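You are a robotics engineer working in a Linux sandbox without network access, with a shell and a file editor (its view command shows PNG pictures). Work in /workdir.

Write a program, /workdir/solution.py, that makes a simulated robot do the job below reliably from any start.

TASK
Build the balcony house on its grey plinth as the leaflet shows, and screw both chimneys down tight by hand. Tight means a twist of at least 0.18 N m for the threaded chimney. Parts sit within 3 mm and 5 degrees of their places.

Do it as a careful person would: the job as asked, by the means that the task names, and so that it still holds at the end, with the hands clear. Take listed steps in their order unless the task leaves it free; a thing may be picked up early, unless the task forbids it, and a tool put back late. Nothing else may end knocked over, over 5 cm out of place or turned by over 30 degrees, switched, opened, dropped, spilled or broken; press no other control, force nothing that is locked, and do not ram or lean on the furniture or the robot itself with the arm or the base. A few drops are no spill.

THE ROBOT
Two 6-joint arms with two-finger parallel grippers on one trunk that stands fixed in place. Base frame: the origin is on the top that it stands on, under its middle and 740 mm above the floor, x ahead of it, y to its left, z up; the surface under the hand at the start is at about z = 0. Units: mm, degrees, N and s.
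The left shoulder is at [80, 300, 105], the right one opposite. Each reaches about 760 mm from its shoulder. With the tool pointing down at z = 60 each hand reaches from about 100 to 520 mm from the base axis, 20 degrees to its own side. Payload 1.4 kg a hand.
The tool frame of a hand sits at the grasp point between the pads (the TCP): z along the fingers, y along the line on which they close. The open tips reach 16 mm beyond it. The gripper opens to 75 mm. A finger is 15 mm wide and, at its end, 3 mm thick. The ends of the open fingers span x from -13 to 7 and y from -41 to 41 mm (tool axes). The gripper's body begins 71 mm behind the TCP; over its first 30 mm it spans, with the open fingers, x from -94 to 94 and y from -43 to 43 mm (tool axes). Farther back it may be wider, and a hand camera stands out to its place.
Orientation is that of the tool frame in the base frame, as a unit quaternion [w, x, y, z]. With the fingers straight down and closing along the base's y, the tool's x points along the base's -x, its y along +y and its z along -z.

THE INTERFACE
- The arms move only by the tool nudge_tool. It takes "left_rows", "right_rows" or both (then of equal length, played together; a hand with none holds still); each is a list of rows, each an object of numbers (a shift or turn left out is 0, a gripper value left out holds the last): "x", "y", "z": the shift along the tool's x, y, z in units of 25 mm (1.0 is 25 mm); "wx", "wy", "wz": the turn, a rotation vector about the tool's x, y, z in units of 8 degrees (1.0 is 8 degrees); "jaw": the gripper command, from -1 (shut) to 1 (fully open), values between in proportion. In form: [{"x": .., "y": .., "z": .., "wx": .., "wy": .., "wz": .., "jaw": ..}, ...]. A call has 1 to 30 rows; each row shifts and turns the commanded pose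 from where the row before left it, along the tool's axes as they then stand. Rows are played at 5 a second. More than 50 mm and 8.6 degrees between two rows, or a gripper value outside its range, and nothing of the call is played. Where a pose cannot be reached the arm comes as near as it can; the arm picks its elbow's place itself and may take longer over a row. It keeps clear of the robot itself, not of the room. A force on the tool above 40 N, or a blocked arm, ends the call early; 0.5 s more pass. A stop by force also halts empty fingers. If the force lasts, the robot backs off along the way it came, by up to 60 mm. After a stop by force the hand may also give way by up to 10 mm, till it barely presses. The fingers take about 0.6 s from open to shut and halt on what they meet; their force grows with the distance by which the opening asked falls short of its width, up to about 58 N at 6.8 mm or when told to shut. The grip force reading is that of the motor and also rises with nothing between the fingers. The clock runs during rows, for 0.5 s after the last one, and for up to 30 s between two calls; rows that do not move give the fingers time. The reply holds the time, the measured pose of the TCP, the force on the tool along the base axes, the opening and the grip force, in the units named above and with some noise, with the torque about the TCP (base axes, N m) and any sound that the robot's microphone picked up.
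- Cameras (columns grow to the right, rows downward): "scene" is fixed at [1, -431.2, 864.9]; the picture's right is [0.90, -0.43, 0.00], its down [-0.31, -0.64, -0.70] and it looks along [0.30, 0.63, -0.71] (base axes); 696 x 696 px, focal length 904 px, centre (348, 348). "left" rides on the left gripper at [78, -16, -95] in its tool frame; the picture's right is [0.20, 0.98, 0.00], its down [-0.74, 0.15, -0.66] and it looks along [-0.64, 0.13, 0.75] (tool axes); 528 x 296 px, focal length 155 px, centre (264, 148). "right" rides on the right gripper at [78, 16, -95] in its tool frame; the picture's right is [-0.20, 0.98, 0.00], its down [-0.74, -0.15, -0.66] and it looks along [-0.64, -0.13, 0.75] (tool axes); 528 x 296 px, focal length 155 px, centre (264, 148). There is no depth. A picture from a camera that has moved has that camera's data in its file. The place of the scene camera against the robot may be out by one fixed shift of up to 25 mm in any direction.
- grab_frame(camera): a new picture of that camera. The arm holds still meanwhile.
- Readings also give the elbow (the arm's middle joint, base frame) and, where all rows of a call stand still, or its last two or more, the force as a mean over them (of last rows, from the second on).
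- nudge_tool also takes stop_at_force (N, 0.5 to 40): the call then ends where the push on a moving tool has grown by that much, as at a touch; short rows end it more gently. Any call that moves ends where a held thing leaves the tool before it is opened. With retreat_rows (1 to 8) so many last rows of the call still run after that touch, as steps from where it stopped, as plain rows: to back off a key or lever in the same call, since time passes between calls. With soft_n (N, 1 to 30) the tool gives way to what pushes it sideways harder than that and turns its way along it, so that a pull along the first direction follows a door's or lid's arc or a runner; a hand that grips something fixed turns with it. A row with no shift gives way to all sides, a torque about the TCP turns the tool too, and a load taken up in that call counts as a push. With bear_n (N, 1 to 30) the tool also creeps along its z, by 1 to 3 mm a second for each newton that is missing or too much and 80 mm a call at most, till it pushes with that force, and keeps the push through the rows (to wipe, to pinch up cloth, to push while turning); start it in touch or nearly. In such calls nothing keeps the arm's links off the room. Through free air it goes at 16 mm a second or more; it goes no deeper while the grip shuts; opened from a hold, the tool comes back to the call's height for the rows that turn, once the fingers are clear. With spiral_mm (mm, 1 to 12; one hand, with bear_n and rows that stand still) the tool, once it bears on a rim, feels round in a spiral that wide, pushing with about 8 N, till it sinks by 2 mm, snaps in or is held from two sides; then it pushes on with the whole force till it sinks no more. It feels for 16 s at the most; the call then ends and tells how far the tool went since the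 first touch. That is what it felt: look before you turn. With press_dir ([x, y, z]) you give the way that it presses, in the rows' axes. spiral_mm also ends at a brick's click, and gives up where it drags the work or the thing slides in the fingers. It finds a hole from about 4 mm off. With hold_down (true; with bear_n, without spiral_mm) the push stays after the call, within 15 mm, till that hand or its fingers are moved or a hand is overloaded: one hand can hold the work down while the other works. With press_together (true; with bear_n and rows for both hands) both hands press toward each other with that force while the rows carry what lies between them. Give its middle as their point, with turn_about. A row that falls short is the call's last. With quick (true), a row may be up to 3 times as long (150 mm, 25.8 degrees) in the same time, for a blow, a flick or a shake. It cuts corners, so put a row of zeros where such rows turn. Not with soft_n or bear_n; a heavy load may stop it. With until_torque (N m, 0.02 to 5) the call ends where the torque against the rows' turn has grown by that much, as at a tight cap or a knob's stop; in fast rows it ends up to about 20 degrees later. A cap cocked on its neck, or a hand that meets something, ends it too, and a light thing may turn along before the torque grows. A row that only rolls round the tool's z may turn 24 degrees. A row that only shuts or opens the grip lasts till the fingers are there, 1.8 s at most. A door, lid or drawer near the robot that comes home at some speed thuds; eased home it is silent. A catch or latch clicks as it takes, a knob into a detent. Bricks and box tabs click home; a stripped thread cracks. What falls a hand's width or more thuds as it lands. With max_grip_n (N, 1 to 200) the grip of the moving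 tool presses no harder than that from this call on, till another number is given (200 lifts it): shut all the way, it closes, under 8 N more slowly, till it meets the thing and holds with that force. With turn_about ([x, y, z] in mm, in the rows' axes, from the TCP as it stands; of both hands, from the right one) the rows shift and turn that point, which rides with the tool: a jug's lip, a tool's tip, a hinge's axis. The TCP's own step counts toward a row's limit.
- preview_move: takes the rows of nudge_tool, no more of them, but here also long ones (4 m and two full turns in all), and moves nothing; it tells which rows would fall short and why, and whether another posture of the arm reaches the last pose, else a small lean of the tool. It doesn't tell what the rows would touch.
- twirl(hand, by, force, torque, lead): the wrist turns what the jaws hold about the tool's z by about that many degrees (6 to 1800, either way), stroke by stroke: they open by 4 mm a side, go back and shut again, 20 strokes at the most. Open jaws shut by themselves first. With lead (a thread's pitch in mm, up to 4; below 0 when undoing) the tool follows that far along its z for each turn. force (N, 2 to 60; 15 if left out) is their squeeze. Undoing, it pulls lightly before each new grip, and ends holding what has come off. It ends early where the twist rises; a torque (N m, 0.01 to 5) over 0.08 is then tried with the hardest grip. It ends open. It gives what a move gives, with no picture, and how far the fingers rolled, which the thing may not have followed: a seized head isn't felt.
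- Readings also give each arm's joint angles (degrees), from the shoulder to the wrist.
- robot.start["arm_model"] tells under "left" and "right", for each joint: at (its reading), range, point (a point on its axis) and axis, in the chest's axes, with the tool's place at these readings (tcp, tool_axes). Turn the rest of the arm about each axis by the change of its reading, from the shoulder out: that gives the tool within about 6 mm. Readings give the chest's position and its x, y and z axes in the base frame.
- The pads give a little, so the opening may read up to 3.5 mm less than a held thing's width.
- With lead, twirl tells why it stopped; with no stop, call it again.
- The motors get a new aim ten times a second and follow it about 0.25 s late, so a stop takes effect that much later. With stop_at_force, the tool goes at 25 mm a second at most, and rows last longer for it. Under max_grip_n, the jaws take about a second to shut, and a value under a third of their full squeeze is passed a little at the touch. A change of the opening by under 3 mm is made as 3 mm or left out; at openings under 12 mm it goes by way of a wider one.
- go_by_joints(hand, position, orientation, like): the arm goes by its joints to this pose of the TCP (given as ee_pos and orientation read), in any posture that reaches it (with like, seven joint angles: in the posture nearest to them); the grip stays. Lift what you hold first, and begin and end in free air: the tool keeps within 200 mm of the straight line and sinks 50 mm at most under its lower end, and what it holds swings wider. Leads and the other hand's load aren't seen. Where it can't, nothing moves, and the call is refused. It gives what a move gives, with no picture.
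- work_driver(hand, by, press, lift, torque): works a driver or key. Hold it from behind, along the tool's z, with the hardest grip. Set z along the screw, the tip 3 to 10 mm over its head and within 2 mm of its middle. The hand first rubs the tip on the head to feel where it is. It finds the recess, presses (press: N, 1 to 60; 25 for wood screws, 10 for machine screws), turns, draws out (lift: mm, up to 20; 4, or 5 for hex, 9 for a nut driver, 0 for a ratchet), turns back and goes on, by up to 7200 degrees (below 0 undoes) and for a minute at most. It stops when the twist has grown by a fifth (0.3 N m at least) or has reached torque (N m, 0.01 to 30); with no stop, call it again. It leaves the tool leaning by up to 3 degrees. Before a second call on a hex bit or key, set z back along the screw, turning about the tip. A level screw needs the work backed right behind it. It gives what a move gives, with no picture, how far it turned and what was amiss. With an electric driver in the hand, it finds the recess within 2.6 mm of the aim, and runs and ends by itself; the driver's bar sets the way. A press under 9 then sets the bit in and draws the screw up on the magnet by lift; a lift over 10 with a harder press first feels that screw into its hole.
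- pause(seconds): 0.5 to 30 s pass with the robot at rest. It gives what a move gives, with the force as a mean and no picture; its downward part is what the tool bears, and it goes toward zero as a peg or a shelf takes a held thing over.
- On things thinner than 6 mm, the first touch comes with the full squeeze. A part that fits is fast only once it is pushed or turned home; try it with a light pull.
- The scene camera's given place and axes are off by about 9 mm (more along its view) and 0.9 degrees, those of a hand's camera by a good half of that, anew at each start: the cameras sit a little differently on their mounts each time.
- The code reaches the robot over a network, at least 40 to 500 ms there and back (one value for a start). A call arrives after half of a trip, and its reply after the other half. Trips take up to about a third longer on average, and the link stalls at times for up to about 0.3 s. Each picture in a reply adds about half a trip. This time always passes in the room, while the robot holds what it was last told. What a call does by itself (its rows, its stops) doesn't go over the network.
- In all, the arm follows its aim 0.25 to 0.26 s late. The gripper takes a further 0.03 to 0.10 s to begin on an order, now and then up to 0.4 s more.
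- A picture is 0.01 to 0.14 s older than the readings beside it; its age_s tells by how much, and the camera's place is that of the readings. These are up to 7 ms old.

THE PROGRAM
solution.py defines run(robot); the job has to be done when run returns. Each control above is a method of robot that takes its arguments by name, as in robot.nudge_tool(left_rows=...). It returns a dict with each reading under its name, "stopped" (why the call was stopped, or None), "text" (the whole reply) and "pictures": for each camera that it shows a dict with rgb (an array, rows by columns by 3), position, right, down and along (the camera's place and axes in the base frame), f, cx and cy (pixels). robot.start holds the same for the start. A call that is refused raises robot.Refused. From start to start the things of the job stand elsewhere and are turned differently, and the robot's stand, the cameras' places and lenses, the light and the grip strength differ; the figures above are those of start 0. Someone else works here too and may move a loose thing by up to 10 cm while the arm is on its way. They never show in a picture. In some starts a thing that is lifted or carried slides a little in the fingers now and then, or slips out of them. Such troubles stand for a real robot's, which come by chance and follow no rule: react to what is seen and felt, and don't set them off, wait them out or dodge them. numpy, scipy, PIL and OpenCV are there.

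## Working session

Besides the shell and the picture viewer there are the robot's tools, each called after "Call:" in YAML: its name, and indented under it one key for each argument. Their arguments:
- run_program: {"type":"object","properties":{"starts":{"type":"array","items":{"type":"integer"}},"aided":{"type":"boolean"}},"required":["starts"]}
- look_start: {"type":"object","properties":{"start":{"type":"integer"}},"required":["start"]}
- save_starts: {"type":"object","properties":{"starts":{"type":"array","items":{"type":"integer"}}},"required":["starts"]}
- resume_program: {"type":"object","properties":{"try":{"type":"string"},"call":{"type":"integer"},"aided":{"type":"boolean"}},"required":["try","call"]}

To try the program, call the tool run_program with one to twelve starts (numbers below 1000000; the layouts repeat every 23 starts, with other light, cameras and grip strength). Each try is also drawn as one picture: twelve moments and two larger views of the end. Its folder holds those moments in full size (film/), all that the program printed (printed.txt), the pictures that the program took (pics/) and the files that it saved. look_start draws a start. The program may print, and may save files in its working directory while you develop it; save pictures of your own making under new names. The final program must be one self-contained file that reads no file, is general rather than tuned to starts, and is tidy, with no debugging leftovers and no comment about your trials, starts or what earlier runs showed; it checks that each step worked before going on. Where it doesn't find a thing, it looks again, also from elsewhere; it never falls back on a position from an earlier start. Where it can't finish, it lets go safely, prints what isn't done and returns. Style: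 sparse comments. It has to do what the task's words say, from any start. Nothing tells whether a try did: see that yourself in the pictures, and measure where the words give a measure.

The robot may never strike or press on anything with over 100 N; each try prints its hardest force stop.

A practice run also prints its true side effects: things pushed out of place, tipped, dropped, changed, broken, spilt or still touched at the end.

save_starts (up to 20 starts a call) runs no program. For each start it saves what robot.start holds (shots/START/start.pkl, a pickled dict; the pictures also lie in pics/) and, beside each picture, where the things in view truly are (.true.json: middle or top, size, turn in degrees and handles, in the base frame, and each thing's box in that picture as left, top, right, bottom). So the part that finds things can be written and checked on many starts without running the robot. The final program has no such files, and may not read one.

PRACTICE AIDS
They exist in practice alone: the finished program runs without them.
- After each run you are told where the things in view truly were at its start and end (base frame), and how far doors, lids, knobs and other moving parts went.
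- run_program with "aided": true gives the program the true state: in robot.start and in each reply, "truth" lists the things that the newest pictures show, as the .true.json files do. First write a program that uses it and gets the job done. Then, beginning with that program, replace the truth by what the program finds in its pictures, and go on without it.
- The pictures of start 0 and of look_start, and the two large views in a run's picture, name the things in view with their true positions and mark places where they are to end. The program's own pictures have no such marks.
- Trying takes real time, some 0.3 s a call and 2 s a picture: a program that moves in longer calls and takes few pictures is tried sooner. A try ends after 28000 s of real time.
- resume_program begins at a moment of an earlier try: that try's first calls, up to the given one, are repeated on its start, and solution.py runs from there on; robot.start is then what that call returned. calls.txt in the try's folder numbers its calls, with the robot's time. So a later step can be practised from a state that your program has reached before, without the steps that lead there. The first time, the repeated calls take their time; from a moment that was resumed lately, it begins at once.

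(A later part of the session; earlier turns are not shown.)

```bash
cd /workdir && sed -n 1,35p src/plan.py; sed -n 83,400p src/plan.py
```

```text
from arm import *

# ---------------------------------------------------------------- clearance, grasps and routes

AMPLE = 12.0
CLUTTER_HEIGHT = 62.0
CARRY_HEIGHT = 26.0
TABLE_RISE = 80.0
FINGER_PLAY = 12.0
LEG_COST = 12.0
PAD = 9.5
TURNING_LEAN = 42
MOST_LEAN = 76
# Ways to take a grasp: its tilt out of true, and the play of the open fingers.
SQUARELY = ((0, FINGER_PLAY),)
ANYHOW = SQUARELY + ((0, 5),) + tuple((k * tilt, FINGER_PLAY + tilt / 2) for tilt in (10, 16, 24) for k in BOTH)
# So far from an arm's foot and so skew to it, the house can be reached from its end and its front.
SITE_DISTANCE, SITE_SKEW = 380.0, 54.0


def spots(xs, ys, zs, axis, width, cost):
    return [(point, axis, width, cost) for point in itertools.product(xs, ys, zs)]


def storey_spots(height):
    return (spots((-58, 58), [1.65], [16], 1, 43.3, 1)
            + spots((-56, 0, 56), (-6, 11), [height / 2], 2, height, 5))


def panel_spots(half):
    return (spots([0], (-3.4, 3.4), (12, 31, 52), 0, 2 * half, 1) + spots([0], (-5.8, 5.8), (42, 52), 0, 2 * half, 3)
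            + spots([0], (-3.4, 3.4), [31.4], 2, 62.8, 4) + spots((7 - half, half - 7), [0], (8, 31), 1, 8, 3))


# Where the pads may meet on a part: point, closing axis, width, cost.


class Stuck(Setback):
    def __init__(self, part):
        super().__init__(f"neither hand can get at the {part.name}")
        self.part = part


def hulls(name, T):
    """A thing as rounded boxes: frame, half sizes, radius."""
    if name == "leaflet":
        return [(T @ shift((0, -29, 132)) @ rx(-27) @ shift((0, 20, 0)), np.array([210, 20, 150]), 4)]
    shape, cuts = SHAPES[name], HULL_CUTS.get(name, (0, None))
    bounds = [(shape.low[a:b].min(0), shape.high[a:b].max(0)) for a, b in zip(cuts, cuts[1:])]
    return [(T @ shift((low + high) / 2), (high - low) / 2, 0) for low, high in bounds]


def capsule(T, a, b, radius):
    a, b = apply(T, [a, b])
    frame = shift((a + b) / 2)
    frame[:3, :3] = np.linalg.svd([b - a])[2].T
    return frame, np.array([norm(b - a) / 2, 0, 0]), radius


@functools.cache
def skin(name):
    points = []
    for T, half, _ in hulls(name, np.eye(4)):
        grid = lattice(*(np.linspace(-h, h, int(h / 8) + 2) for h in half)).reshape(-1, 3)
        points.append(apply(T, grid[np.isclose(abs(grid), half).any(1)]))
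    return np.concatenate(points)


def gaps(points, radii, obstacles, enough=AMPLE):
    """For each row of spheres, the least clearance from the obstacles."""
    flat = np.ascontiguousarray(points.reshape(-1, 3).T, np.float32)
    r = np.broadcast_to(np.float32(radii), points.shape[:-1]).ravel()
    least = np.full(len(r), enough, float)
    for T, half, radius in obstacles:
        reach = np.float32(abs(T[:3, :3]) @ half + radius + enough)
        near = np.nonzero(abs(flat[1] - np.float32(T[1, 3])) - r < reach[1])[0]
        for axis in (0, 2):
            near = near[abs(flat[axis, near] - T[axis, 3]) - r[near] < reach[axis]]
        if len(near):
            out = abs((flat[:, near].T - T[:3, 3]) @ T[:3, :3]) - half
            gap = norm(out.clip(0)) + out.max(1).clip(None, 0) - radius - r[near]
            least[near] = np.minimum(least[near], gap)
    return least.reshape(points.shape[:-1]).min(-1)


def beads(a, b, radius, spacing=None):
    count = int(norm(np.subtract(a, b)) / (spacing or 1.3 * radius)) + 2
    return np.c_[np.linspace(a, b, count), np.full(count, radius)]


@functools.cache
def hand_spheres(hand):
    """Centres, radii with a margin, and the way in which each moves with the jaws."""
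    finger = []
    for z in (14.5, 9, 2, -7, -18, -32, -48, -59):
        x, inner, outer = (np.interp(-z, -FINGER[:, 0], FINGER[:, k]) for k in (1, 2, 3))
        r, y = (outer - inner) / 2, (outer + inner) / 2
        finger.append(beads((x - 1 + r, y, z), (7 - r, y, z), r + 0.5 + (14.5 - z) / 25, 5 + 2 * r))
    finger = np.concatenate(finger)
    y = -20 * SIDE[hand]
    body = np.concatenate([beads((-86, k, -78), (-8, k, -78), 21) for k in (-26, 0, 26)] + [
        beads((80, y, -106), (88, y, -122), 25), beads((15, y / 2, -123), (60, y, -123), 19)])
    spheres = np.r_[finger, finger * (1, -1, 1, 1), body]
    return spheres[:, :3], spheres[:, 3], np.repeat([0.5, -0.5, 0], [len(finger), len(finger), len(body)])


def hand_points(hand, opening):
    centres, radii, side = hand_spheres(hand)
    return centres + np.multiply.outer(opening, side)[..., None] * (0, 1, 0), radii


LIMB_SPHERES = [(k, beads(a, b, r + 7)) for k, a, b, r in LIMBS[2:]]


def opening_for(width):
    return np.minimum(width + FINGER_PLAY, FULLY_OPEN)


def backed(tools, distance):
    """Tool poses drawn back as steeply as the plane of the fingers allows."""
    across = tools[..., :3, 1]
    return shift(distance * unit(UP - across * across[..., 2:])) @ tools


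@functools.cache
def grasps(name, spare=False):
    """Tool poses in a part's frame, with their widths and costs."""
    found = []
    for point, axis, width, cost in PINCHES[name] + (SPARE_PINCHES[name] if spare else []):
        across = (rz(90), np.eye(4), rx(90))[axis]
        flips = (0,) if name in SYMMETRY and axis < 2 else (0, 180)
        points, radii = hand_points("left", opening_for(width))
        for flip, lean in itertools.product(flips, np.arange(-180, 180, 7.5) if spare else range(-42, 71, 7)):
            T = shift(point) @ across @ rz(flip) @ ry(180 - lean) @ shift(-PAD * UP)
            if gaps(apply(T, points)[None], radii, hulls(name, np.eye(4)))[0] > 0:
                awkward = abs(lean - TURNING_LEAN) / 5 if name == "chimney" else abs(lean) / 30
                found.append((T, width, cost + (0 if spare else awkward)))
    return tuple(np.array(column) for column in zip(*found))


@functools.lru_cache(6)
def takes(name, spare, ways):
    """Each grasp on each twin in each way: tool poses, openings and costs."""
    tools, widths, costs = grasps(name, spare)
    twin, tilt, play = (np.array(column) for column in zip(*[(T, *way) for T in twins(name) for way in ways]))
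    tools = twin @ tools[:, None] @ shift(PAD * UP) @ rx(tilt) @ raised(np.eye(4), -PAD - abs(tilt) / 7)
    return tools, np.minimum(widths[:, None] + play, FULLY_OPEN), (costs[:, None] + abs(play - FINGER_PLAY)) / 2


def between(arm, a, b, mm, degrees):
    """Evenly spaced postures from one to another."""
    T = fk(arm.hand, np.linspace(a, b, 7))
    distance, angle = apart(T[:-1], T[1:])
    return np.linspace(a, b, int(6 * max(distance.max() / mm, angle.max() / degrees)) + 2)


def leeway(q):
    return np.minimum(q - LOW - (0, 0, 28, 0, 8, 0), HIGH - q - (0, 0, 0, 0, 8, 0)).min(-1)


def rest_joints(arm, outward=70.0):
    return arm.joints(shift(arm.foot) @ rz(outward * SIDE[arm.hand]) @ shift((290, 0, 285)) @ ry(145))


def arm_hulls(arm, q):
    """An arm with the wide berth that the other one has to give it."""
    links = arm.model(q)
    return [capsule(links[k], a, b, radius + 14) for k, a, b, radius in LIMBS] + [
        (links[-1] @ shift((0, 0, -60)), np.array([100, 55, 76]), 19)]


def carried(arm):
    return apply(inv(arm.tool) @ arm.held.world, skin(arm.held.name)) if arm.held else None


def sweep_gaps(paths, part):
    """The room between a part and the plinth on each of its paths."""
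    rim = skin("plinth")[(skin("plinth")[:, 2] < 1) & (abs(skin("plinth")[:, :2]) > (84, 59)).any(1)]
    return gaps(apply_all(paths, rim + 5 * UP).reshape(len(paths), -1, 3), 0, hulls(part.name, part.world), 30)


class Room:
    """The things on the table and the two arms, and ways to move among them."""

    def __init__(self, robot):
        self.robot, self.arms = robot, [Arm(robot, hand) for hand in SIDE]
        self.parts, self.reserved, self.strip = [], [], None
        self.setbacks, self.chains = 0, {}
        self.arms[0].other, self.arms[1].other = self.arms[::-1]

    def named(self, name):
        return [part for part in self.parts if part.name == name]

    @property
    def plinth(self):
        return self.named("plinth")[0]

    def house(self):
        return [part for part in self.parts if self.plinth in part.chain()]

    def loose(self):
        return [p for p in self.parts if p.parent is None and p.name not in FIXTURES + ("plinth",)]

    def missing(self):
        return [name for name in STOCK if lacking(name, self.parts) > (name == "leaflet")]

    @property
    def unknown_height(self):
        """How high things may reach that are not in the model."""
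        if self.strip is None:
            return 228.0
        return max([CLUTTER_HEIGHT] + [2 * SHAPES[name].radius + 15 for name in self.missing() if name not in FIXTURES])

    def clutter(self):
        """Blocks over the table round the kit's strip, where other things may stand."""
        half = (self.strip[1] - self.strip[0]) / 2 + (5, 25)
        return [(shift((*(self.strip.mean(0) + (half + 1000) * way), 0)), np.array([1000, 1000, CLUTTER_HEIGHT]), 0)
                for way in ((1, 0), (0, -1), (0, 1))]

    def things(self, without=()):
        return [hull for p in self.parts if p not in without for hull in hulls(p.name, p.world)] + [
            capsule(np.eye(4), *piece) for piece in MAST]

    def obstacles(self, arm, without=()):
        return self.things([*without, arm.held]) + arm_hulls(arm.other, arm.other.q)

    def clearances(self, arm, q, opening, obstacles, ground=0.0, load=None):
        """For each posture, the room left to the arm itself, the ground, the first joint's axis and the obstacles."""
        links = arm.model(q)
        points, radii = hand_points(arm.hand, opening)
        shy = radii + 8 + 20 * (hand_spheres(arm.hand)[0][:, 0] > 70)
        if load is not None:
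            points, radii, shy = np.r_[points, load], *(np.r_[r, np.full(len(load), 4.0)] for r in (radii, shy))
        points = apply_all(links[-1], points)
        shoulder = [capsule(np.eye(4), *piece[1:]) for piece in LIMBS[1:3]]
        own = np.minimum(gaps(apply_all(inv(links[1]), points), shy, shoulder),
                         gaps(points, shy, [capsule(shift(arm.foot), (0, 0, 0), (0, 0, 70), 45),
                                            capsule(shift(arm.foot), (0, 0, 65), (0, 0, 70), 60)]))
        points = np.concatenate([points] + [apply_all(links[k], s[:, :3]) for k, s in LIMB_SPHERES[::-1]], 1)
        radii = np.concatenate([radii] + [s[:, 3] for _, s in LIMB_SPHERES[::-1]])
        height = (points[..., 2] - radii)[:, :-len(LIMB_SPHERES[0][1])].min(1) - ground
        height = height if ground else np.where(height > 0, AMPLE, height)
        off_axis = ((links[4] - links[0])[..., 3] * links[0][..., 0]).sum(1) - 70
        return np.array([own, height, off_axis, gaps(points, radii, obstacles)])

    def clearance(self, *args):
        return self.clearances(*args).min(0)

    def strain(self, arm, tools, opening, obstacles, rise=0.0):
        """The cost of coming down on tool poses from a height; infinite where it can't be done."""
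        opening = np.broadcast_to(opening, tools.shape[:-2]).ravel()
        flat, costs = tools.reshape(-1, 4, 4), np.full(len(opening), np.inf)
        steep = np.nonzero(flat[:, 2, 2] < -math.cos(math.radians(MOST_LEAN)))[0]
        centres, radii, side = hand_spheres(arm.hand)
        obstacles, bulky = obstacles + arm_hulls(arm.other, rest_joints(arm.other)), centres[:, 2] < -70
        for i in np.array_split(steep, len(steep) // 2000 + 1):
            i = i[(flat[i, 2, :3] @ centres.T + np.outer(flat[i, 2, 1] * opening[i], side) - radii).min(1) > -flat[i, 2, 3]]
            cost, least = np.zeros(len(i)), np.full(len(i), AMPLE)
            for height in np.roll(np.linspace(rise, 0, math.ceil(rise / 28) + 1), 1):
                q = arm.joints(backed(flat[i], height))
                here = (6 / (leeway(q).clip(0) + 2) + q[:, 1].clip(25) / 20 - 1.25
                        + sum(9 * (abs(q - balk).max(1) < 10) for balk in arm.balks))
                alive = leeway(q) > 0
                if alive.any():
                    own, *others = self.clearances(arm, q[alive], opening[i[alive]], obstacles)
                    here[alive] -= 2 * own.clip(None, 0)
                    least[alive] = np.min([least[alive], own + AMPLE, *others], 0)
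                cost = np.maximum(cost, here)
                i, cost, least = (x[alive & (least > 0)] for x in (i, cost, least))
            if len(i):
                among_clutter = -gaps(apply_all(flat[i], centres[bulky]), radii[bulky], self.clutter(), 0)
                costs[i] = cost + 8 / (least + 2) + 15 * (flat[i, 2, 2] + 0.55).clip(0) + 0.7 * among_clutter
        return costs.reshape(tools.shape[:-2])

    def low_route(self, arm, goal):
        """A way that keeps the held part level and near the free table, so that it can't fall far."""
        load, obstacles, ends = carried(arm), self.obstacles(arm), np.array([arm.tool, goal])
        points, D = apply_all(ends, load), goal @ inv(arm.tool)
        (here, there), lows = points.mean(1) * (1, 1, 0), points[..., 2].min(1)
        levels = np.sort(np.r_[lows, np.arange(CARRY_HEIGHT, 285, 28)])
        swivel = math.degrees(math.atan2(D[1, 0] - D[0, 1], D[0, 0] + D[1, 1]))
        tilt = rotvec((rz(-swivel) @ D)[:3, :3])
        for yaw in (swivel, swivel - math.copysign(360, swivel)):
            last = int(max(norm(there - here) / 30, math.hypot(yaw, norm(tilt)) / 7.5)) + 2
            cells = np.intp(lattice(range(last + 1), range(-6, 7), range(len(levels)))).reshape(-1, 3)
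            share = cells[:, :1] / last
            tools = rz(yaw * share[:, 0]) @ turned_about(0 * UP, tilt * share) @ arm.tool
            wanted = here + share * (there - here) + 28 * cells[:, 1:2] * unit(np.cross(UP, there - here))
            tools[:, :3, 3] = wanted - tools[:, :3, :3] @ load.mean(0)
            tools[:, 2, 3] = levels[cells[:, 2]] - (tools[:, 2, :3] @ load.T).min(1)
            q = arm.joints(tools)
            column = (cells[:, 0] % last == 0) & (cells[:, 1] == 0)
            cells, tools, q, column = (x[column | (leeway(q) > 0)] for x in (cells, tools, q, column))
            first, final = (norm(cells - (k * last, 0, levels.searchsorted(lows[k]))).argmin() for k in (0, 1))
            free = self.clearance(arm, q, arm.width, obstacles + self.clutter(), 4, load) > 7
            free[column] = (self.clearance(arm, q[column], arm.width, obstacles) > -2) & (leeway(q[column]) > -4)
            cost = 1 + levels[cells[:, 2]].clip(0, 160) / 25 + 4 * (1 - gaps(apply_all(tools, load), 0, obstacles, 32).clip(0) / 32) * 3
            a, b = cKDTree(cells).query_pairs(1.8, output_type="ndarray").T
            jump = abs(q[a] - q[b]).max(1)
            length = (np.maximum(norm(tools[a, :3, 3] - tools[b, :3, 3]), 4 * jump) + 1) * (cost[a] + cost[b])
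            for _ in range(8):
                open_ = free[a] & free[b] & (jump < 30)
                graph = coo_matrix((length[open_], (a[open_], b[open_])), (len(q), len(q)))
                onward, nodes = dijkstra(graph, False, final, True)[1], [first]
                while onward[nodes[-1]] >= 0:
                    nodes.append(onward[nodes[-1]])
                if nodes[-1] != final:
                    break
                hops = np.array([nodes[:-1], nodes[1:]])
                tight = self.clearance(arm, q[hops].mean(0), arm.width, obstacles, 0, load) < 5
                hit = hops[tight & ~column[hops]]
                if not len(hit):
                    return np.concatenate([between(arm, *q[hop], 42, 8.2)[1:] for hop in hops.T] + [q[[final]]])
                free[hit] = False
        log("no low route")  # DEV
        return self.route(arm, arm.joints(goal))

    def route(self, arm, goal, opening=None):
        """A free way through joint space, with less room asked for near its ends."""
        obstacles, opening, load, ground = self.obstacles(arm), max(arm.width, opening or 0), carried(arm), self.unknown_height

        def room(q):
            return self.clearances(arm, q, opening, obstacles, ground, load)

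        def free(a, b):
            q = between(arm, a, b, 14, 6)
            need = (at_ends[:, None] - 1.5 + 0.6 * norm(q[:, None] - ends)).min(2).clip(None, AMPLE - 0.1)
            return (room(q) >= need).all()

        ends = np.array([arm.q, goal])
        at_ends = room(ends)
        trees, link = ([[ends[0]]], [[ends[1]]]), list(ends) if free(*ends) else None
        for k in range(0 if link else 500):
            mine, theirs = trees[k % 2], trees[1 - k % 2]
            branch = mine[RANDOM.integers(len(mine))]
            step = (RANDOM.normal(size=6) * (0.6, 0.6, 0.7, 0.9, 0.6, 1) - (0, 0.5, 0.4, 0, 0, 0)) * min(9 + k / 2, 30)
            via = (branch[-1] + step + (theirs[0][0] - branch[-1]) * RANDOM.uniform(0, 1, 6) ** 2)
            via = via.clip(np.maximum(LOW, (-120, -45, 30, -80, 10, -180)), HIGH - (2, 2, 2, 4, 10, 4))
            if room(via[None]).min() < AMPLE - 0.1 or not free(branch[-1], via):
                continue
            mine.append(branch + [via])
            near = sorted(theirs, key=lambda b: norm(b[-1] - via) + 15 * len(b))[:3]
            joined = next((mine[-1] + b[::-1] for b in near if free(via, b[-1])), None)
            if joined:
                link = joined[::-1] if k % 2 else joined
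                break
        if link is None:
            raise Setback(f"no free way for the {arm.hand} arm")
        for k in range(len(link) - 2, 0, -1):
            if free(link[k - 1], link[k + 1]):
                del link[k]
        return np.concatenate([between(arm, a, b, 34, 8) for a, b in zip(link, link[1:])] + [ends[1:]])[1:]
```

```bash
cd /workdir && for s in 41 43 44 45 46 50 57 59; do echo "== $s"; grep -B4 "SETBACK" runs/020_start$s/log.txt | grep -v "^--" | cut -c1-200; done
```

```text
== 41
     hold try 1 0.54 183.2 [-1.33 -0.47 -0.15 -0.35 -0.98  0.23]
     hold try 2 0.55 186.35 [-1.22 -0.23  0.32  0.06 -0.79 -0.01]
[441 558s cpu55] hold roof [-0.61 -0.23 -0.49  0.11 -0.75 -0.01] [2.61 2.36 2.22 2.  ] [array([  0.55, 186.35])]
[442 560s cpu55] STOPPED stopped in row 5 (left hand): the held thing left the tool; the commanded pose is now the measured one
[442 560s cpu55] SETBACK the left arm was held up
== 43
== 44
== 45
[209 516s cpu104] shut 42.8 43.3 [-0.63 -0.14 -0.31]
     hold try 0 0.8 178.86 [ 0.19 -0.18  0.25  0.34 -0.14 -0.27]
[211 518s cpu104] hold ground storey [ 0.45 -0.18 -0.1   0.34 -0.14 -0.27] [3.78] [array([  0.8 , 178.86])]
[212 520s cpu104] STOPPED stopped in row 5 (left hand): the held thing left the tool; the commanded pose is now the measured one
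[212 520s cpu104] SETBACK the left arm was held up
[378 731s cpu114] hold upper storey [-1.31  0.04 -0.3  -0.25  0.11  0.13] [4.] [array([  0.8 , 214.46])]
     hold try 0 0.35 222.36 [-0.41 -0.05  0.07  0.31 -0.67 -0.99]
     hold try 0.5 0.75 206.32 [-1.03 -0.46  7.11  0.22 -7.64 -1.39]
[380 736s cpu114] hold upper storey [-2.32 -0.4   6.81 -0.03 -7.54 -1.24] [1.75 3.51] [array([  0.75, 206.32])]
[380 736s cpu114] SETBACK the upper storey has slid in the fingers, or its place has moved
[643 1050s cpu129] at grasp [ 3.02  0.66  2.24 -0.14  0.61 -0.1 ] [ 0.15  1.35 -3.57]
[644 1052s cpu129] shut 11.6 12.6 [-0.65  1.87 -4.73]
     hold try 0 0.66 9.81 [-1.58 -0.03 -0.34  0.02 -0.62 -0.02]
[646 1053s cpu129] hold baluster [-5.99 -0.03 -3.13  0.02 -0.62 -0.02] [1.31] [array([0.66, 9.81])]
[646 1053s cpu129] SETBACK the baluster has slid in the fingers, or its place has moved
== 46
== 50
== 57
[232 402s cpu27] shut 46.0 46.6 [0.26 0.24 1.18]
     hold try 0 0.78 237.83 [ 0.15  0.07  0.23  0.01 -0.5   0.21]
[234 404s cpu27] hold upper storey [ 0.61  0.07  1.31  0.01 -0.5   0.21] [4.05] [array([  0.78, 237.83])]
[235 407s cpu27] STOPPED stopped in row 12 (left hand): the held thing left the tool; the commanded pose is now the measured one
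[235 407s cpu27] SETBACK the left arm was held up
[268 485s cpu37] shut 45.9 46.6 [-1.17  0.15  0.32]
     hold try 0 0.81 236.97 [ 0.04  0.01  0.1  -0.12 -0.05 -0.1 ]
[270 487s cpu37] hold upper storey [-1.17  0.01  0.41 -0.12 -0.05 -0.1 ] [4.19] [array([  0.81, 236.97])]
[271 493s cpu38] STOPPED stopped in row 23 (left hand): the held thing left the tool; the commanded pose is now the measured one
[271 493s cpu38] SETBACK the left arm was held up
     hold try 0 0.68 211.75 [-1.39 -0.03  0.09 -0.37 -0.83 -0.1 ]
     hold try 0.5 0.68 211.91 [-1.36 -0.05  0.14 -0.33 -0.8  -0.1 ]
[573 918s cpu63] hold roof [-2.37 -0.03  0.35 -0.37 -0.83 -0.1 ] [3.41 3.19] [array([  0.68, 211.91])]
[574 921s cpu64] STOPPED stopped in row 6 (left hand): the held thing left the tool; the commanded pose is now the measured one
[574 921s cpu64] SETBACK the left arm was held up
== 59
[171 255s cpu23] refind door [-0.03 -0.49  0.01 -0.01  0.01  0.57] [0.71] [  0.71   0.9  100.29]
[175 258s cpu23] at grasp [ 0.6  -0.29  0.61 -0.32  0.75  0.  ] [ 0.17 -0.29 -0.84]
[176 259s cpu23] shut 35.3 36 [ 0.28 -0.19 -0.43]
[177 260s cpu23] STOPPED stopped in row 3 (right hand): the held thing left the tool; the commanded pose is now the measured one
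[177 260s cpu23] SETBACK the door slipped out of the fingers
```

```bash
cd /workdir && sed -n 400,563p src/plan.py; grep -E "INJECT|SETBACK|LEG|SHOVE|HEARD" runs/020_start51/log.txt | cut -c1-170 | head -40
```

```text
    def travel(self, arm, goal, opening=None):
        arm.follow(self.route(arm, goal, opening), opening)

    def park(self, arm):
        if abs(arm.q - rest_joints(arm)).max() > 5:
            self.travel(arm, rest_joints(arm))

    def use(self, arm):
        self.park(arm.other)
        return arm

    def free_places(self, part, count, spare):
        """Random places on the kit's strip with room all round: where to let go, where the part then rests, costs."""
        ways = [(T, T) for T in rests(part.name)[:None if spare else 1]]
        for T, rest in TIPPED.get(part.name, []) * spare:
            edge, rest = part.shape.corners[apply(T, part.shape.corners)[:, 2].argmin()], on_table(part.name, rest)
            ways += [(shift(apply(rest, edge) + 5 * UP) @ T @ shift(-edge), rest)] * 2
        ways = RANDOM.choice(np.array(ways), 1500)
        xy = RANDOM.uniform(*self.strip, (len(ways), 2))
        poses = (shift(np.c_[xy, np.zeros(len(xy))]) @ rz(RANDOM.uniform(0, 360, len(xy))))[:, None] @ ways
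        luck = RANDOM.uniform(0, 15, len(poses))
        for k, stop in enumerate(self.chains.pop(part.name, [])):
            poses[k], luck[k] = stop[:2], 99
        points = apply_all(poses[:, 1], skin(part.name))
        tippy = (points[..., 2].max(1) / np.ptp(part.shape.corners, axis=0).min() - 1.6).clip(0)
        feet = [(shift(arm.foot), np.array([42, 100, 20]), 0) for arm in self.arms]
        gap = gaps(points, 0, self.things([part]) + self.reserved + feet, 30)
        gap *= ((points[..., :2] > self.strip[0]) & (points[..., :2] < self.strip[1])).all((1, 2))
        best = np.argsort(-gap - luck)
        best = best[gap[best] > 12][:count]
        return poses[best, 0], poses[best, 1], ((30 - gap) / 6 + tippy)[best]

    def reach_costs(self, name, poses, obstacles, rise=TABLE_RISE, spare=False, ways=SQUARELY):
        """Costs by pose, arm, grasp and way of taking that grasp."""
        tools, openings, costs = takes(name, spare, ways)
        tools, top = poses[..., None, None, :, :] @ tools, apply_all(poses, SHAPES[name].corners)[..., 2].max(-1)
        costs = np.where(top[..., None, None] - tools[..., 2, 3] < TABLE_RISE - 35, costs, np.inf)
        return np.stack([costs + self.strain(arm, tools, openings, obstacles, rise) for arm in self.arms], -3)

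    def blocker(self, part, pose, **how):
        """A loose part that keeps the hands from a pose."""
        near = sorted((p for p in self.loose() if p is not part), key=lambda p: norm(p.middle - pose[:3, 3]))
        for k, other in enumerate(near[:7]):
            if self.reach_costs(part.name, pose, self.things([part] + near[:k + 1]), **how).min() < np.inf:
                return other
        raise Stuck(part) if pose is part.T else Setback(f"neither hand can get at the place of the {part.name}")

    def next_leg(self, part, goal=None, rise=0.0, depth=0):
        """The next carry that brings a part nearer to its goal, or with none out of the way."""
        obstacles = self.things([part])
        if depth > 3:
            raise Setback(f"the {part.name} is hemmed in")
        if goal is not None and self.reach_costs(part.name, goal, obstacles, rise).min() == np.inf:
            return self.next_leg(self.blocker(part, goal, rise=rise), depth=depth + 1)
        for spare, ways in itertools.product((False, True)[part.upset:], (SQUARELY, ANYHOW)):
            start = self.reach_costs(part.name, part.world, obstacles, spare=spare, ways=ways)
            leg = start.min() < np.inf and self.first_leg(part, goal, rise, spare, ways, start)
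            if leg:
                return leg
        return self.next_leg(self.blocker(part, part.T, spare=True, ways=ANYHOW), depth=depth + 1)

    def first_leg(self, part, goal, rise, spare, ways, start):
        """Tries ever more places to change the grasp at, till a short chain of carries is found."""
        reach = functools.partial(self.reach_costs, part.name, obstacles=self.things([part]), spare=spare)
        count = np.clip((9000 if spare else 2500) * len(ways) // start[0].size, 6, 60)
        start = start + RANDOM.uniform(0, 2 * min(self.setbacks, 4), start.shape)
        stops = [Stop(part.world, part.world, np.inf, np.inf, start, start)]
        if goal is not None:
            arrive = reach(goal, rise=rise)
            arrive[self.arms.index(self.builder().other)] += 10
            stops.append(Stop(goal, goal, 0, 0, arrive, arrive))
        for batch in range(14):
            arrive, leave = (np.array([getattr(s, way).min(2).ravel() for s in stops]) for way in ("arrive", "leave"))
            legs = np.array([(arrive + row).min(1) for row in leave]) + LEG_COST + [s.cost for s in stops]
            to_go = np.array([s.to_go for s in stops])
            for _ in range(4):
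                to_go = np.minimum(to_go, (legs + to_go).min(1))
            if to_go[0] < LEG_COST * (2.1 + 0.6 * batch if batch < 13 else 99):
                onward = (legs + to_go).argmin(1)
                n = onward[0]
                self.chains[part.name] = [stops[k] for k in (onward[n], onward[onward[n]]) if k > 1]
                (tools, widths, _), (tool, opening, _) = grasps(part.name, spare), takes(part.name, spare, ways)
                a, g = divmod((leave[0] + arrive[n]).argmin(), len(tools))
                k, twin = start[a, g].argmin(), twins(part.name)[stops[n].arrive[a, g].argmin()]
                self.dbg = batch, to_go[0], k % len(ways), spare  # DEV
                return Leg(part, self.arms[a], tool[g, k], opening[g, k], tools[g], widths[g],
                           stops[n].place, stops[n].rest, twin, stops[n].place is goal)
            places, rested, costs = self.free_places(part, count, spare)
            for place, rest, cost, arrive in zip(places, rested, costs, reach(places)):
                leave = arrive if np.allclose(place, rest) else reach(rest)
                stops.append(Stop(place, rest, cost, 8 * LEG_COST * (goal is not None) + 8 * (rest[2, 2] < 0.9), arrive, leave))
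        return None

    def plan_shove(self, part):
        """A push through a part's middle with the shut fingertips: the arm, its first pose and the slide."""
        points, others, n = apply(part.world, skin(part.name)), self.things([part]), 700
        slides = rz(RANDOM.uniform(0, 360, n))[:, :3, 0] * RANDOM.uniform(25, 110, (n, 1))
        room = np.array([gaps(points + share * slides[:, None], 0, others, 60) for share in np.linspace(0, 1, 9)])
        ends = (part.middle + slides)[:, :2]
        from_house = gaps((part.middle + slides)[:, None], 0, hulls("plinth", self.plinth.world), 90)
        gain = room[-1] / 3 + from_house / 5 - norm(slides) / 20 - norm(ends - ends.clip(*self.strip)) / 3
        keep = np.nonzero((room > min(room[0, 0], 4) - 1.5).all(0))[0]
        keep, tries = RANDOM.choice(keep, 9000 * bool(len(keep))), []
        slides, ways = slides[keep], unit(slides[keep])
        hand, radii = hand_points("left", 0)
        tools = turned_about(0 * UP, RANDOM.uniform(-50, 50, (len(keep), 3)) * (1, 1, 0)) @ rz(
            RANDOM.uniform(0, 360, len(keep))) @ ry(180) @ shift(-14 * UP)
        back = ((part.middle - points) @ ways.T).max(0) + RANDOM.uniform(-8, 14, len(keep))
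        tools = shift((part.middle - back[:, None] * ways) * (1, 1, 0)) @ tools
        tools = raised(tools, points[:, 2].min() + 1 - (apply_all(tools, hand)[..., 2] - radii).min(1))
        for arm in self.arms:
            cost = self.strain(arm, tools, 0, self.things(), TABLE_RISE) - gain[keep]
            for share in (1, 0.75, 0.5, 0.25):
                i = np.nonzero(cost < np.inf)[0]
                cost[i] += self.strain(arm, shift(share * slides[i]) @ tools[i], 0, others, TABLE_RISE * (share == 1)) / 4
            tries += [(cost[i], arm, tools[i], slides[i]) for i in np.argsort(cost)[:1] if cost[i] < np.inf]
        if not tries:
            raise Setback(f"neither hand can get at the {part.name}, even to push it")
        return min(tries, key=lambda t: t[0])[1:]

    def builder(self):
        return min(self.arms, key=lambda arm: norm(arm.foot - self.plinth.middle))

    def handy(self, plinth, slack):
        out = plinth.world[:3, 3] - self.builder().foot
        skew = abs(wrap(heading(plinth.world[:, 1]) - heading(out)))
        return abs(skew - SITE_SKEW) < slack and abs(norm(out) - SITE_DISTANCE) < 35 + 2 * slack

    def shuts_in(self, site, without):
        """Whether a house on that site would keep the hands from a part."""
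        house = hulls("plinth", site) + [(site @ shift((0, 15, 140)), np.array([85, 57, 50]), 0)]
        near = [p for p in self.loose() if p not in without and norm(p.middle - site[:3, 3]) < 220]
        return any(self.reach_costs(p.name, p.world, self.things([p, *without]) + house, spare=p.upset, ways=ANYHOW).min() > 12
                   for p in sorted(near, key=lambda p: norm(p.middle - site[:3, 3])))

    def plan_drag(self, plinth):
        """A way to slide the plinth to a handy pose that disturbs few parts."""
        arm, here, n = self.builder(), plinth.world, 1500
        bearing = heading(here[:3, 3] - arm.foot) + RANDOM.normal(0, 10, n)
        distance, skew = SITE_DISTANCE + RANDOM.uniform(-40, 35, n), SITE_SKEW * RANDOM.choice(BOTH, n)
        slide = arm.foot + rz(bearing)[:, :3, 0] * distance[:, None] - here[:3, 3]
        swivel, share = wrap(bearing + skew - heading(here[:, 1])), np.linspace(0, 1, 13)
        bulge = RANDOM.normal(size=(n, 1, 3)) * (15, 15, 0) * np.sin(np.pi * share)[:, None]
        paths = shift(slide[:, None] * share[:, None] + bulge) @ here @ rz(
            swivel[:, None] * share ** RANDOM.uniform(1, 2, (n, 1)))
        cost = abs(swivel) / 40 + (norm(slide) + norm(bulge).max(1) + distance) / 80
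        movable = [p for p in self.loose() if not p.racked]
        for part in self.parts:
            if part is not plinth and part.parent is None:
                gap, at_first = sweep_gaps(paths[:, 1:], part), sweep_gaps(paths[:1, :1], part)[0]
                cost += (3 if part in movable else 100) * (gap < min(9, at_first - 1)) - gap / 30
        tools, widths, grasp_costs = grasps("plinth")
        for _ in range(60):
            path = paths[cost.argmin()]
            cost += 50 * (apart(path[-1], paths[:, -1]) < np.array([[12], [20]])).all(0)
            gone = [p for p in movable if sweep_gaps(path[None, 1:], p)[0] < 9]
            obstacles, opening = self.things([plinth, *gone]), opening_for(widths)
            total = grasp_costs + np.max([
                self.strain(arm, T @ tools, opening, obstacles + hulls("plinth", T), TABLE_RISE * (k in (0, len(path) - 1)))
                for k, T in enumerate(path)], 0)
            if total.min() < np.inf and not self.shuts_in(path[-1], [plinth, *gone]):
                return Drag(arm, tools[total.argmin()], widths[total.argmin()], path)
        raise Setback("found no way to turn the plinth")
[76 140s cpu20] LEG ground storey left [144.26 511.46] pinch [42.    1.65 54.  ] lean 7.0 [ 1.   30.44  0.    0.  ]
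[95 161s cpu21] LEG ground storey left final pinch [-54.     1.65  40.  ] lean 56.0 [ 0.  16.3  0.   0. ]
[132 197s cpu22] LEG door left final pinch [ 0.  0. 56.] lean 56.0 [ 0.   16.27  0.    0.  ]
[162 230s cpu23] LEG floor left [182.73 481.7 ] pinch [  0.  -37.5  14.6] lean 0.0 [ 1.   30.34  0.    0.  ]
[182 253s cpu24] LEG floor left final pinch [  0.  -37.5  17.2] lean 35.0 [ 0.  16.4  0.   0. ]
[209 285s cpu26] LEG upper storey left final pinch [-60.     1.65  40.  ] lean 42.0 [ 0.   16.48  0.    0.  ]
[220 307s cpu26] INJECT upper storey 39 45 [445.86 276.58 298.4 ]
[221 308s cpu26] HEARD heard: thud
[222 309s cpu26] SETBACK injected drop
[252 390s cpu49] LEG upper storey left [183.23 579.45] pinch [-56.  11.  36.] lean 90.0 [ 5.   54.48  0.    1.  ]
[271 419s cpu50] LEG upper storey left [166.03 -18.5 ] pinch [-56.  11.  36.] lean 90.0 [ 2.   35.33  0.    1.  ]
[294 455s cpu50] LEG upper storey left final pinch [-60.     1.65  40.  ] lean 52.5 [ 0.   15.01  0.    1.  ]
[331 492s cpu52] LEG shutter left final pinch [ 0.  0. 56.] lean 42.0 [ 0.   16.05  0.    0.  ]
[356 519s cpu53] LEG shutter left final pinch [ 0.  0. 56.] lean 42.0 [ 0.   17.27  0.    0.  ]
[385 543s cpu55] LEG baluster left final pinch [ 0.  0. 22.] lean 7.0 [ 0.   15.08  0.    0.  ]
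[412 570s cpu58] SETBACK the baluster lay where it could not be gripped
[437 636s cpu67] SETBACK neither hand can get at the baluster, even to push it
[442 652s cpu68] SETBACK the baluster lay where it could not be gripped
[467 714s cpu77] SETBACK neither hand can get at the baluster, even to push it
[472 727s cpu79] SETBACK the baluster lay where it could not be gripped
[497 783s cpu87] SETBACK neither hand can get at the baluster, even to push it
[503 801s cpu89] SETBACK the baluster lay where it could not be gripped
[530 868s cpu98] SETBACK neither hand can get at the baluster, even to push it
[536 886s cpu99] SETBACK the baluster lay where it could not be gripped
[560 944s cpu107] SETBACK neither hand can get at the baluster, even to push it
[565 956s cpu109] SETBACK the baluster lay where it could not be gripped
[590 1013s cpu117] SETBACK neither hand can get at the baluster, even to push it
[595 1029s cpu120] SETBACK the baluster lay where it could not be gripped
```

```bash
cd /workdir && cat src/watch.py
```

```text
from plan import *

# ---------------------------------------------------------------- looking and calibrating

HAND_VIEW_SPREAD = (0.3, 0.3, 0.3, 0.07, 0.07, 0.07)
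SCENE_VIEW_SPREAD = (1.0, 1.0, 1.0, 0.03, 0.03, 0.03)
FINE = (4.0, 2.5, 1.5, 1.2)
Shot = collections.namedtuple("Shot", "view arm q swing")


def fit_mount(arm, views):
    """Finds a hand camera's place from the open fingers in the mean of its pictures."""
    picture = dict(arm.robot.start["pictures"][arm.hand], rgb=np.mean([v.rgb for v in views], 0))
    fingers = Node(shift(500 * UP), shape=hand_shape(FULLY_OPEN, 0))
    camera = Node(fingers.T @ arm.given_mount, spread=ERROR_SPREAD[12:18])
    palm = Node(fingers.T, shape=Shape([box(ROBOT, -120, 12, -80, 80, -135, -57)]))
    view = View(picture, camera, [palm])
    Matcher(view).search([fingers], camera, camera.spread)
    outlines = align([view], [fingers], [camera], reaches=(3.0, 2.0, 1.5, 1.2))
    log("mount", arm.hand, twist(inv(camera.prior) @ camera.T), agreement(outlines))  # DEV
    if agreement(outlines)[0] > 0.5:
        arm.error[12:18] = arm.expected[12:18] = twist(inv(camera.prior) @ camera.T)
        arm.certainty[12:18, 12:18] = normal_equations(outlines, [camera], 1.5)[0]


class Watch(Room):
    """Keeps the room's model true by looking."""

    def __init__(self, robot):
        super().__init__(robot)
        self.scene_node = Node(camera_pose(robot.start["pictures"]["scene"]), spread=(14, 14, 14, 0.6, 0.6, 0.6))
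        self.greys, self.hints, self.just_lost, self.surveyed = {}, [], False, False

    def scene(self):
        picture = self.robot.grab_frame(camera="scene")["pictures"]["scene"]
        node = Node(self.scene_node.T, spread=SCENE_VIEW_SPREAD)
        bodies = [MAST_BODY] + [body for arm in self.arms for body in arm.bodies()]
        return View(picture, node, bodies, self.greys.get("scene"))

    def look(self, arm):
        for _ in range(3):
            before = arm.tool
            picture = self.robot.grab_frame(camera=arm.hand)["pictures"][arm.hand]
            arm.note_pose(camera_pose(picture) @ inv(arm.given_mount))
            if apart(before, arm.tool)[0] < 0.6:
                break
            log("still moving", apart(before, arm.tool), level=2)  # DEV
        node = Node(arm.tool @ arm.mount(), spread=HAND_VIEW_SPREAD)
        own = arm.bodies()
        bodies = [MAST_BODY, *arm.other.bodies(), *own[:3], Node(inv(arm.mount()), node, shape=own[-1].shape)]
        return View(picture, node, bodies, self.greys.get(arm.hand))

    def lookouts(self, arm, point, farthest):
        """Free postures from which a hand's camera sees a point, and the ways from the point to the camera."""
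        q = RANDOM.uniform((-100, -30, 35, -10, 25, -112), (85, 50, 135, 84, 155, 112), (5000, 6))
        tools = arm.model(q)[-1]
        x, y, z = apply_all(inv(tools @ arm.mount()), point[None])[:, 0].T
        hand = apply_all(tools, hand_shape(FULLY_OPEN, 0).corners[::3])
        good = (abs(x) < 0.8 * z) & (abs(y + 0.35 * z) < 0.4 * z) & (abs(hand[..., :2] - (270, 0)) < (230, 760)).all((1, 2))
        q, out = q[good], (tools[good] @ arm.mount())[:, :3, 3] - point
        free = self.clearance(arm, q, FULLY_OPEN, self.obstacles(arm), self.unknown_height) > AMPLE - 0.1
        q, out = q[free], out[free]
        hidden = cast(point, unit(out), [p for p in self.parts if norm(p.middle - point) > 1])[0] < norm(out)
        distance = norm(out) + 150 * hidden
        best = np.argsort(distance)[:max(6, (distance < farthest).sum())]
        return q[best], unit(out[best])

    def tour(self, arm, points, farthest):
        """Looks at each point from a posture and a side unlike the others."""
        chosen, shots = [np.r_[arm.q, 0 * UP]], []
        for point in points:
            ways = np.hstack(self.lookouts(self.use(arm), point, farthest))
            if len(ways):
                unlike = norm((ways[:, None] - chosen) * (1, 1, 1, 1, 1, 0.5, 100, 100, 100)).min(1)
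                chosen.append(ways[unlike.argmax()])
        chosen = [way[:6] for way in chosen[1:]]
        while chosen:
            self.travel(arm, chosen.pop(abs(np.array(chosen) - arm.q).max(1).argmin()), FULLY_OPEN)
            shots.append(Shot(self.look(arm), arm, arm.q, arm.swing))
        return shots

    def views_of(self, point, count, farthest):
        arm = min(self.arms, key=lambda arm: norm(arm.foot - point))
        return [shot.view for shot in self.tour(arm, [point] * count, farthest)]

    def calibrate(self, shots, scenes, reaches=(2.0, 1.2)):
        """Fits the arms' errors, the cameras and the parts to all the pictures together."""
        def predicted(shot, error):
            return shot.arm.model(shot.q, shot.swing, error)[-1] @ shot.arm.mount(error)

        def solve(H, g):
            n, m = len(g), len(ERROR_MEAN)
            H, g = np.pad(H, (0, 2 * m)), np.pad(g, (0, 2 * m))
            own = {arm: slice(n + k * m, n + k * m + m) for k, arm in enumerate(self.arms)}
            for arm, e in own.items():
                H[e, e], g[e] = arm.certainty, arm.certainty @ (arm.error - arm.expected)
            for k, (shot, J) in enumerate(zip(shots, slopes)):
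                node, v, e = shot.view.node, slice(6 * k, 6 * k + 6), own[shot.arm]
                H[e, v] = -J / node.spread ** 2
                H[v, e] = H[e, v].T
                H[e, e] -= H[e, v] @ J.T
                g[e] += H[e, v] @ twist(inv(node.prior) @ node.T)
            step = np.linalg.solve(H, g)
            for arm, e in own.items():
                arm.error = arm.error - step[e]
            for shot in shots:
                shot.view.node.prior = predicted(shot, shot.arm.error)
            return step[:n]

        slopes, nudges = [], 0.01 * np.eye(len(ERROR_MEAN))
        for shot in shots:
            prior = shot.view.node.prior = predicted(shot, shot.arm.error)
            slopes.append(100 * twist(inv(prior) @ np.array([predicted(shot, shot.arm.error + d) for d in nudges])))
        parts = [part for part in self.parts if part.name != "leaflet"]
        for part in parts:
            part.ground(30, 20)
        outlines = align([shot.view for shot in shots] + scenes, parts,
                         [shot.view.node for shot in shots] + [self.scene_node] + parts, self.parts, reaches, solve)
        for arm in self.arms:
            arm.node.T = arm.model(arm.q, arm.swing)[-1]
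        return outlines

    def place_shot(self, shot, spread):
        """Finds where a picture was taken from; tells whether the known parts fit it."""
        node = shot.view.node
        parts = [part for part in self.parts if part.name != "leaflet"]
        node.put(shot.arm.model(shot.q, shot.swing)[-1] @ shot.arm.mount(), 3 * np.array(spread))
        Matcher(shot.view).search(parts, node, spread, self.parts, count=int(300 * spread[0]))
        share, amount = agreement(align([shot.view], parts, [node], self.parts))
        log("shot", shot.arm.hand, spread[0], twist(inv(node.prior) @ node.T), round(share, 2), round(amount), level=2)  # DEV
        node.spread = np.array(HAND_VIEW_SPREAD)
        return share > 0.52 and amount > 50

    def place_shots(self, shots, scenes):
        placed = []
        for shot in shots * 2:
            if all(shot is not other for other in placed):
                before = sum(other.arm is shot.arm for other in placed)
                mm, degrees = (13, 2.7) if before < 2 else (6, 1.5) if before < 5 else (3, 0.6)
                if self.place_shot(shot, (mm,) * 3 + (degrees,) * 3):
                    placed.append(shot)
                    if before in (1, 4):
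                        self.calibrate(placed, scenes, (1.5,))
        self.calibrate(placed, scenes)
        return placed

    def first_sight(self, views):
        """Finds what the scene camera shows, and from that how it hangs over the table."""
        grey = self.greys["scene"] = commonest_grey(np.concatenate([view.table_colours() for view in views]))
        for view in views:
            view.node, view.grey = self.scene_node, grey
        for name in STOCK:
            before = len(self.parts)
            hunt([name], views, self.parts, slack=6 if before < 2 else 3 if before < 4 else 2)
            if before < len(self.parts) < 9:
                self.calibrate([], views)
        log("first sight", len(self.parts), self.missing())  # DEV
        if len(self.parts) < 3:
            raise Setback("the kit is not in sight")

    def first_tour(self, arm):
        middles = np.array([part.middle for part in self.parts if part.name != "leaflet"])
        near = np.resize(middles[np.argsort(norm(middles - arm.foot))], (8, 3))
        shots = self.tour(arm, (near + near.mean(0)) / 2, 430)
        views = [shot.view for shot in shots]
        fit_mount(arm, views)
        grey = self.greys[arm.hand] = commonest_grey(np.concatenate([view.table_colours() for view in views]))
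        for view in views:
            view.grey, view.robot_bodies[-1].T = grey, inv(arm.mount())
        return shots

    def forget(self, part):
        self.parts.remove(part)
        self.hints = [part.middle * (1, 1, 0) + 25 * UP] + self.hints[:3]
        self.just_lost = True

    def refind_house(self, views, without=None):
        """Refines where the house stands, searching ever wider if it has been moved."""
        plinth, before, tries = self.plinth, self.plinth.T, []
        bodies = [part for part in self.house() if part is not without]
        for slide, view in [(0, None), *itertools.product((6, 20, 45, 60), views[-3:])]:
            plinth.T, views[-1].node.T = before, views[-1].node.prior
            if slide:
                Matcher(view).search(bodies, plinth, (slide, slide, 0, 0, 0, slide / 3), self.parts, (5.0, 2.4, 1.6))
            plinth.ground(2, 1.5)
            outlines = align(views, bodies, [plinth, views[-1].node], self.parts, FINE)
            tries.append((agreement(outlines)[0], plinth.T))
            doubtful = any(share < 0.68 and amount > 60 for share, amount in (agreement(outlines, None, v) for v in views))
            if max(t[0] for t in tries) > 0.6 and (len(tries) > len(views) or not doubtful):
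                break
        share, plinth.T = max(tries, key=lambda t: t[0])
        log("house", twist(inv(before) @ plinth.T), np.array([t[0] for t in tries]), [np.round(agreement(outlines, None, v), 2) for v in views])  # DEV
        if share < 0.4:
            plinth.T = before
            raise Setback("the house is not to be seen in its place")

    def take_stock(self, views):
        """Forgets the loose parts whose places these pictures show empty; tells whether there were any."""
        gone = []
        for part in self.loose():
            near = [view for view in best_views(views, part.middle, 2, 12)
                    if norm(part.middle - view.eye) < min(0.09 * part.shape.radius, 2.8) * view.f]
            copy, others = Part(part.name, part.T), [p for p in self.parts if p is not part]
            copy.loosen(3, 3)
            merit = rate(copy, align(near, [copy], [copy], others, (3.0, 1.5)), near, others)
            log("stock", part.name, part.middle, merit, copy.dbg, [v.f for v in near]) if merit is not None and merit < 0.35 else 0  # DEV
            if merit is not None and merit < 0.15:
                gone.append(part)
        for part in gone:
            self.forget(part)
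        return bool(gone)

    def track_down(self, name, point, views, duds):
        """Takes a closer look at what may be a missing part; tells whether there was anything to look at."""
        merit, part = locate(name, point, views, self.parts, duds)
        log("sighted", name, merit, part.middle, part.world[2, :3])  # DEV
        if merit < 0.22:
            return False
        self.parts += [part] * (merit > 0.5)
        try:
            views += self.views_of(part.middle, 4, 150 + part.shape.radius)
        finally:
            self.parts = [p for p in self.parts if p is not part]
        merit, part = locate(name, part.middle, best_views(views, part.middle, 7), self.parts, duds, part)
        if merit > least_merit(name):
            self.parts.append(at_rest(merit, part, best_views(views, part.middle, 7), self.parts))
            part = self.parts[-1]  # DEV
        else:
            duds.append(part.middle)
        log("located", name, merit, part.middle, part.world[2, :3], part.base, getattr(part, "dbg", 0))  # DEV
        snap("located" + name, views[-4:], [Outline(v, part, self.parts) for v in views[-4:]]); keep_views(self, views)  # DEV
        return True

    def search(self, needed=STOCK):
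        """Looks for missing parts where they were last, then all over the table for needed or bulky ones."""
        middle = np.mean(self.hints or [part.middle for part in self.parts], 0)
        grid = sorted(lattice((170, 430), np.arange(-600, 601, 300), [25]).reshape(-1, 3), key=lambda p: norm(p - middle))
        duds, keen = collections.defaultdict(list), 2 * len(self.hints) * self.just_lost
        for k, point in enumerate(self.hints * 2 + grid):
            if not any(k < keen or name in needed or SHAPES[name].radius > 40 for name in set(self.missing()) - set(FIXTURES)):
                break
            views = self.views_of(point, 5, 360)
            for arm in self.arms:
                self.park(arm)
            views.append(self.scene())
            if k < keen:
                with contextlib.suppress(Setback):
                    self.refind_house(views)
                self.take_stock(views)
            else:
                hunt(self.missing(), views, self.parts)
            for name in (name for name in self.missing() if name in TOPPLED):
                for _ in range(lacking(name, self.parts) + 1):
                    if not lacking(name, self.parts) or not self.track_down(name, point, views, duds[name]):
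                        break
            log("searched", point, self.missing())  # DEV
        self.just_lost = False
        if set(self.missing()) <= set(FIXTURES):
            self.hints = []

    def survey(self):
        """Gets the arms clear, finds the kit, and learns the errors of arms and cameras."""
        self.parts, self.strip, scenes = [], None, [self.scene()]
        for arm in (arm for arm in self.arms if arm.tool[2, 3] < self.unknown_height):
            arm.line(raised(arm.tool, max(0, 165 - arm.tool[2, 3])), 30, opening=FULLY_OPEN)
            outward = SIDE[arm.hand] * heading(arm.tool[:3, 3] - arm.foot)
            arm.play(np.linspace(arm.q, rest_joints(arm, outward), 9)[1:])
        for arm in self.arms:
            self.park(arm)
        scenes.append(self.scene())
        self.first_sight(scenes)
        middle = np.mean([part.middle for part in self.parts], 0)
        order = sorted(self.arms, key=lambda arm: norm(arm.foot - middle))
        shots = self.place_shots([shot for arm in order for shot in self.first_tour(arm)], scenes)
        views = scenes[1:] + [shot.view for shot in shots]
        self.dev_shots = shots, scenes  # DEV
        review(self.parts, views)
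        log("reviewed", len(shots), len(self.parts), self.missing())  # DEV
        hunt(self.missing(), views, self.parts)
        log("hunted", self.missing())  # DEV
        self.search()
        if not self.named("plinth") or not self.named("leaflet"):
            raise Setback("the plinth or the leaflet is not in sight")
        corners = np.concatenate([apply(p.world, p.shape.corners) for p in self.loose() + [self.plinth]])
        self.strip = np.array([(40, corners[:, 1].min()), (455, corners[:, 1].max())])
        for arm in order[::-1]:
            big = sorted((p.middle for p in self.parts if 60 < p.shape.radius < 200), key=lambda p: norm(p - arm.foot))
            shots += [shot for shot in self.tour(arm, big[:6 if arm is order[0] else 3], 230)
                      if self.place_shot(shot, (2, 2, 2, 0.4, 0.4, 0.4))]
        outlines = self.calibrate(shots, scenes, (2.0, 1.4, 1.2))
        log("calibrated", len(shots), agreement(outlines), self.missing(), "rms", np.sqrt(np.mean([twist(inv(s.view.node.prior) @ s.view.node.T) ** 2 for s in shots], 0)))  # DEV
        for arm in self.arms: log(arm.hand, arm.error, level=2)  # DEV
        if agreement(outlines)[0] < 0.5:
            raise Setback("the pictures do not agree with one another")
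        self.surveyed = True
```

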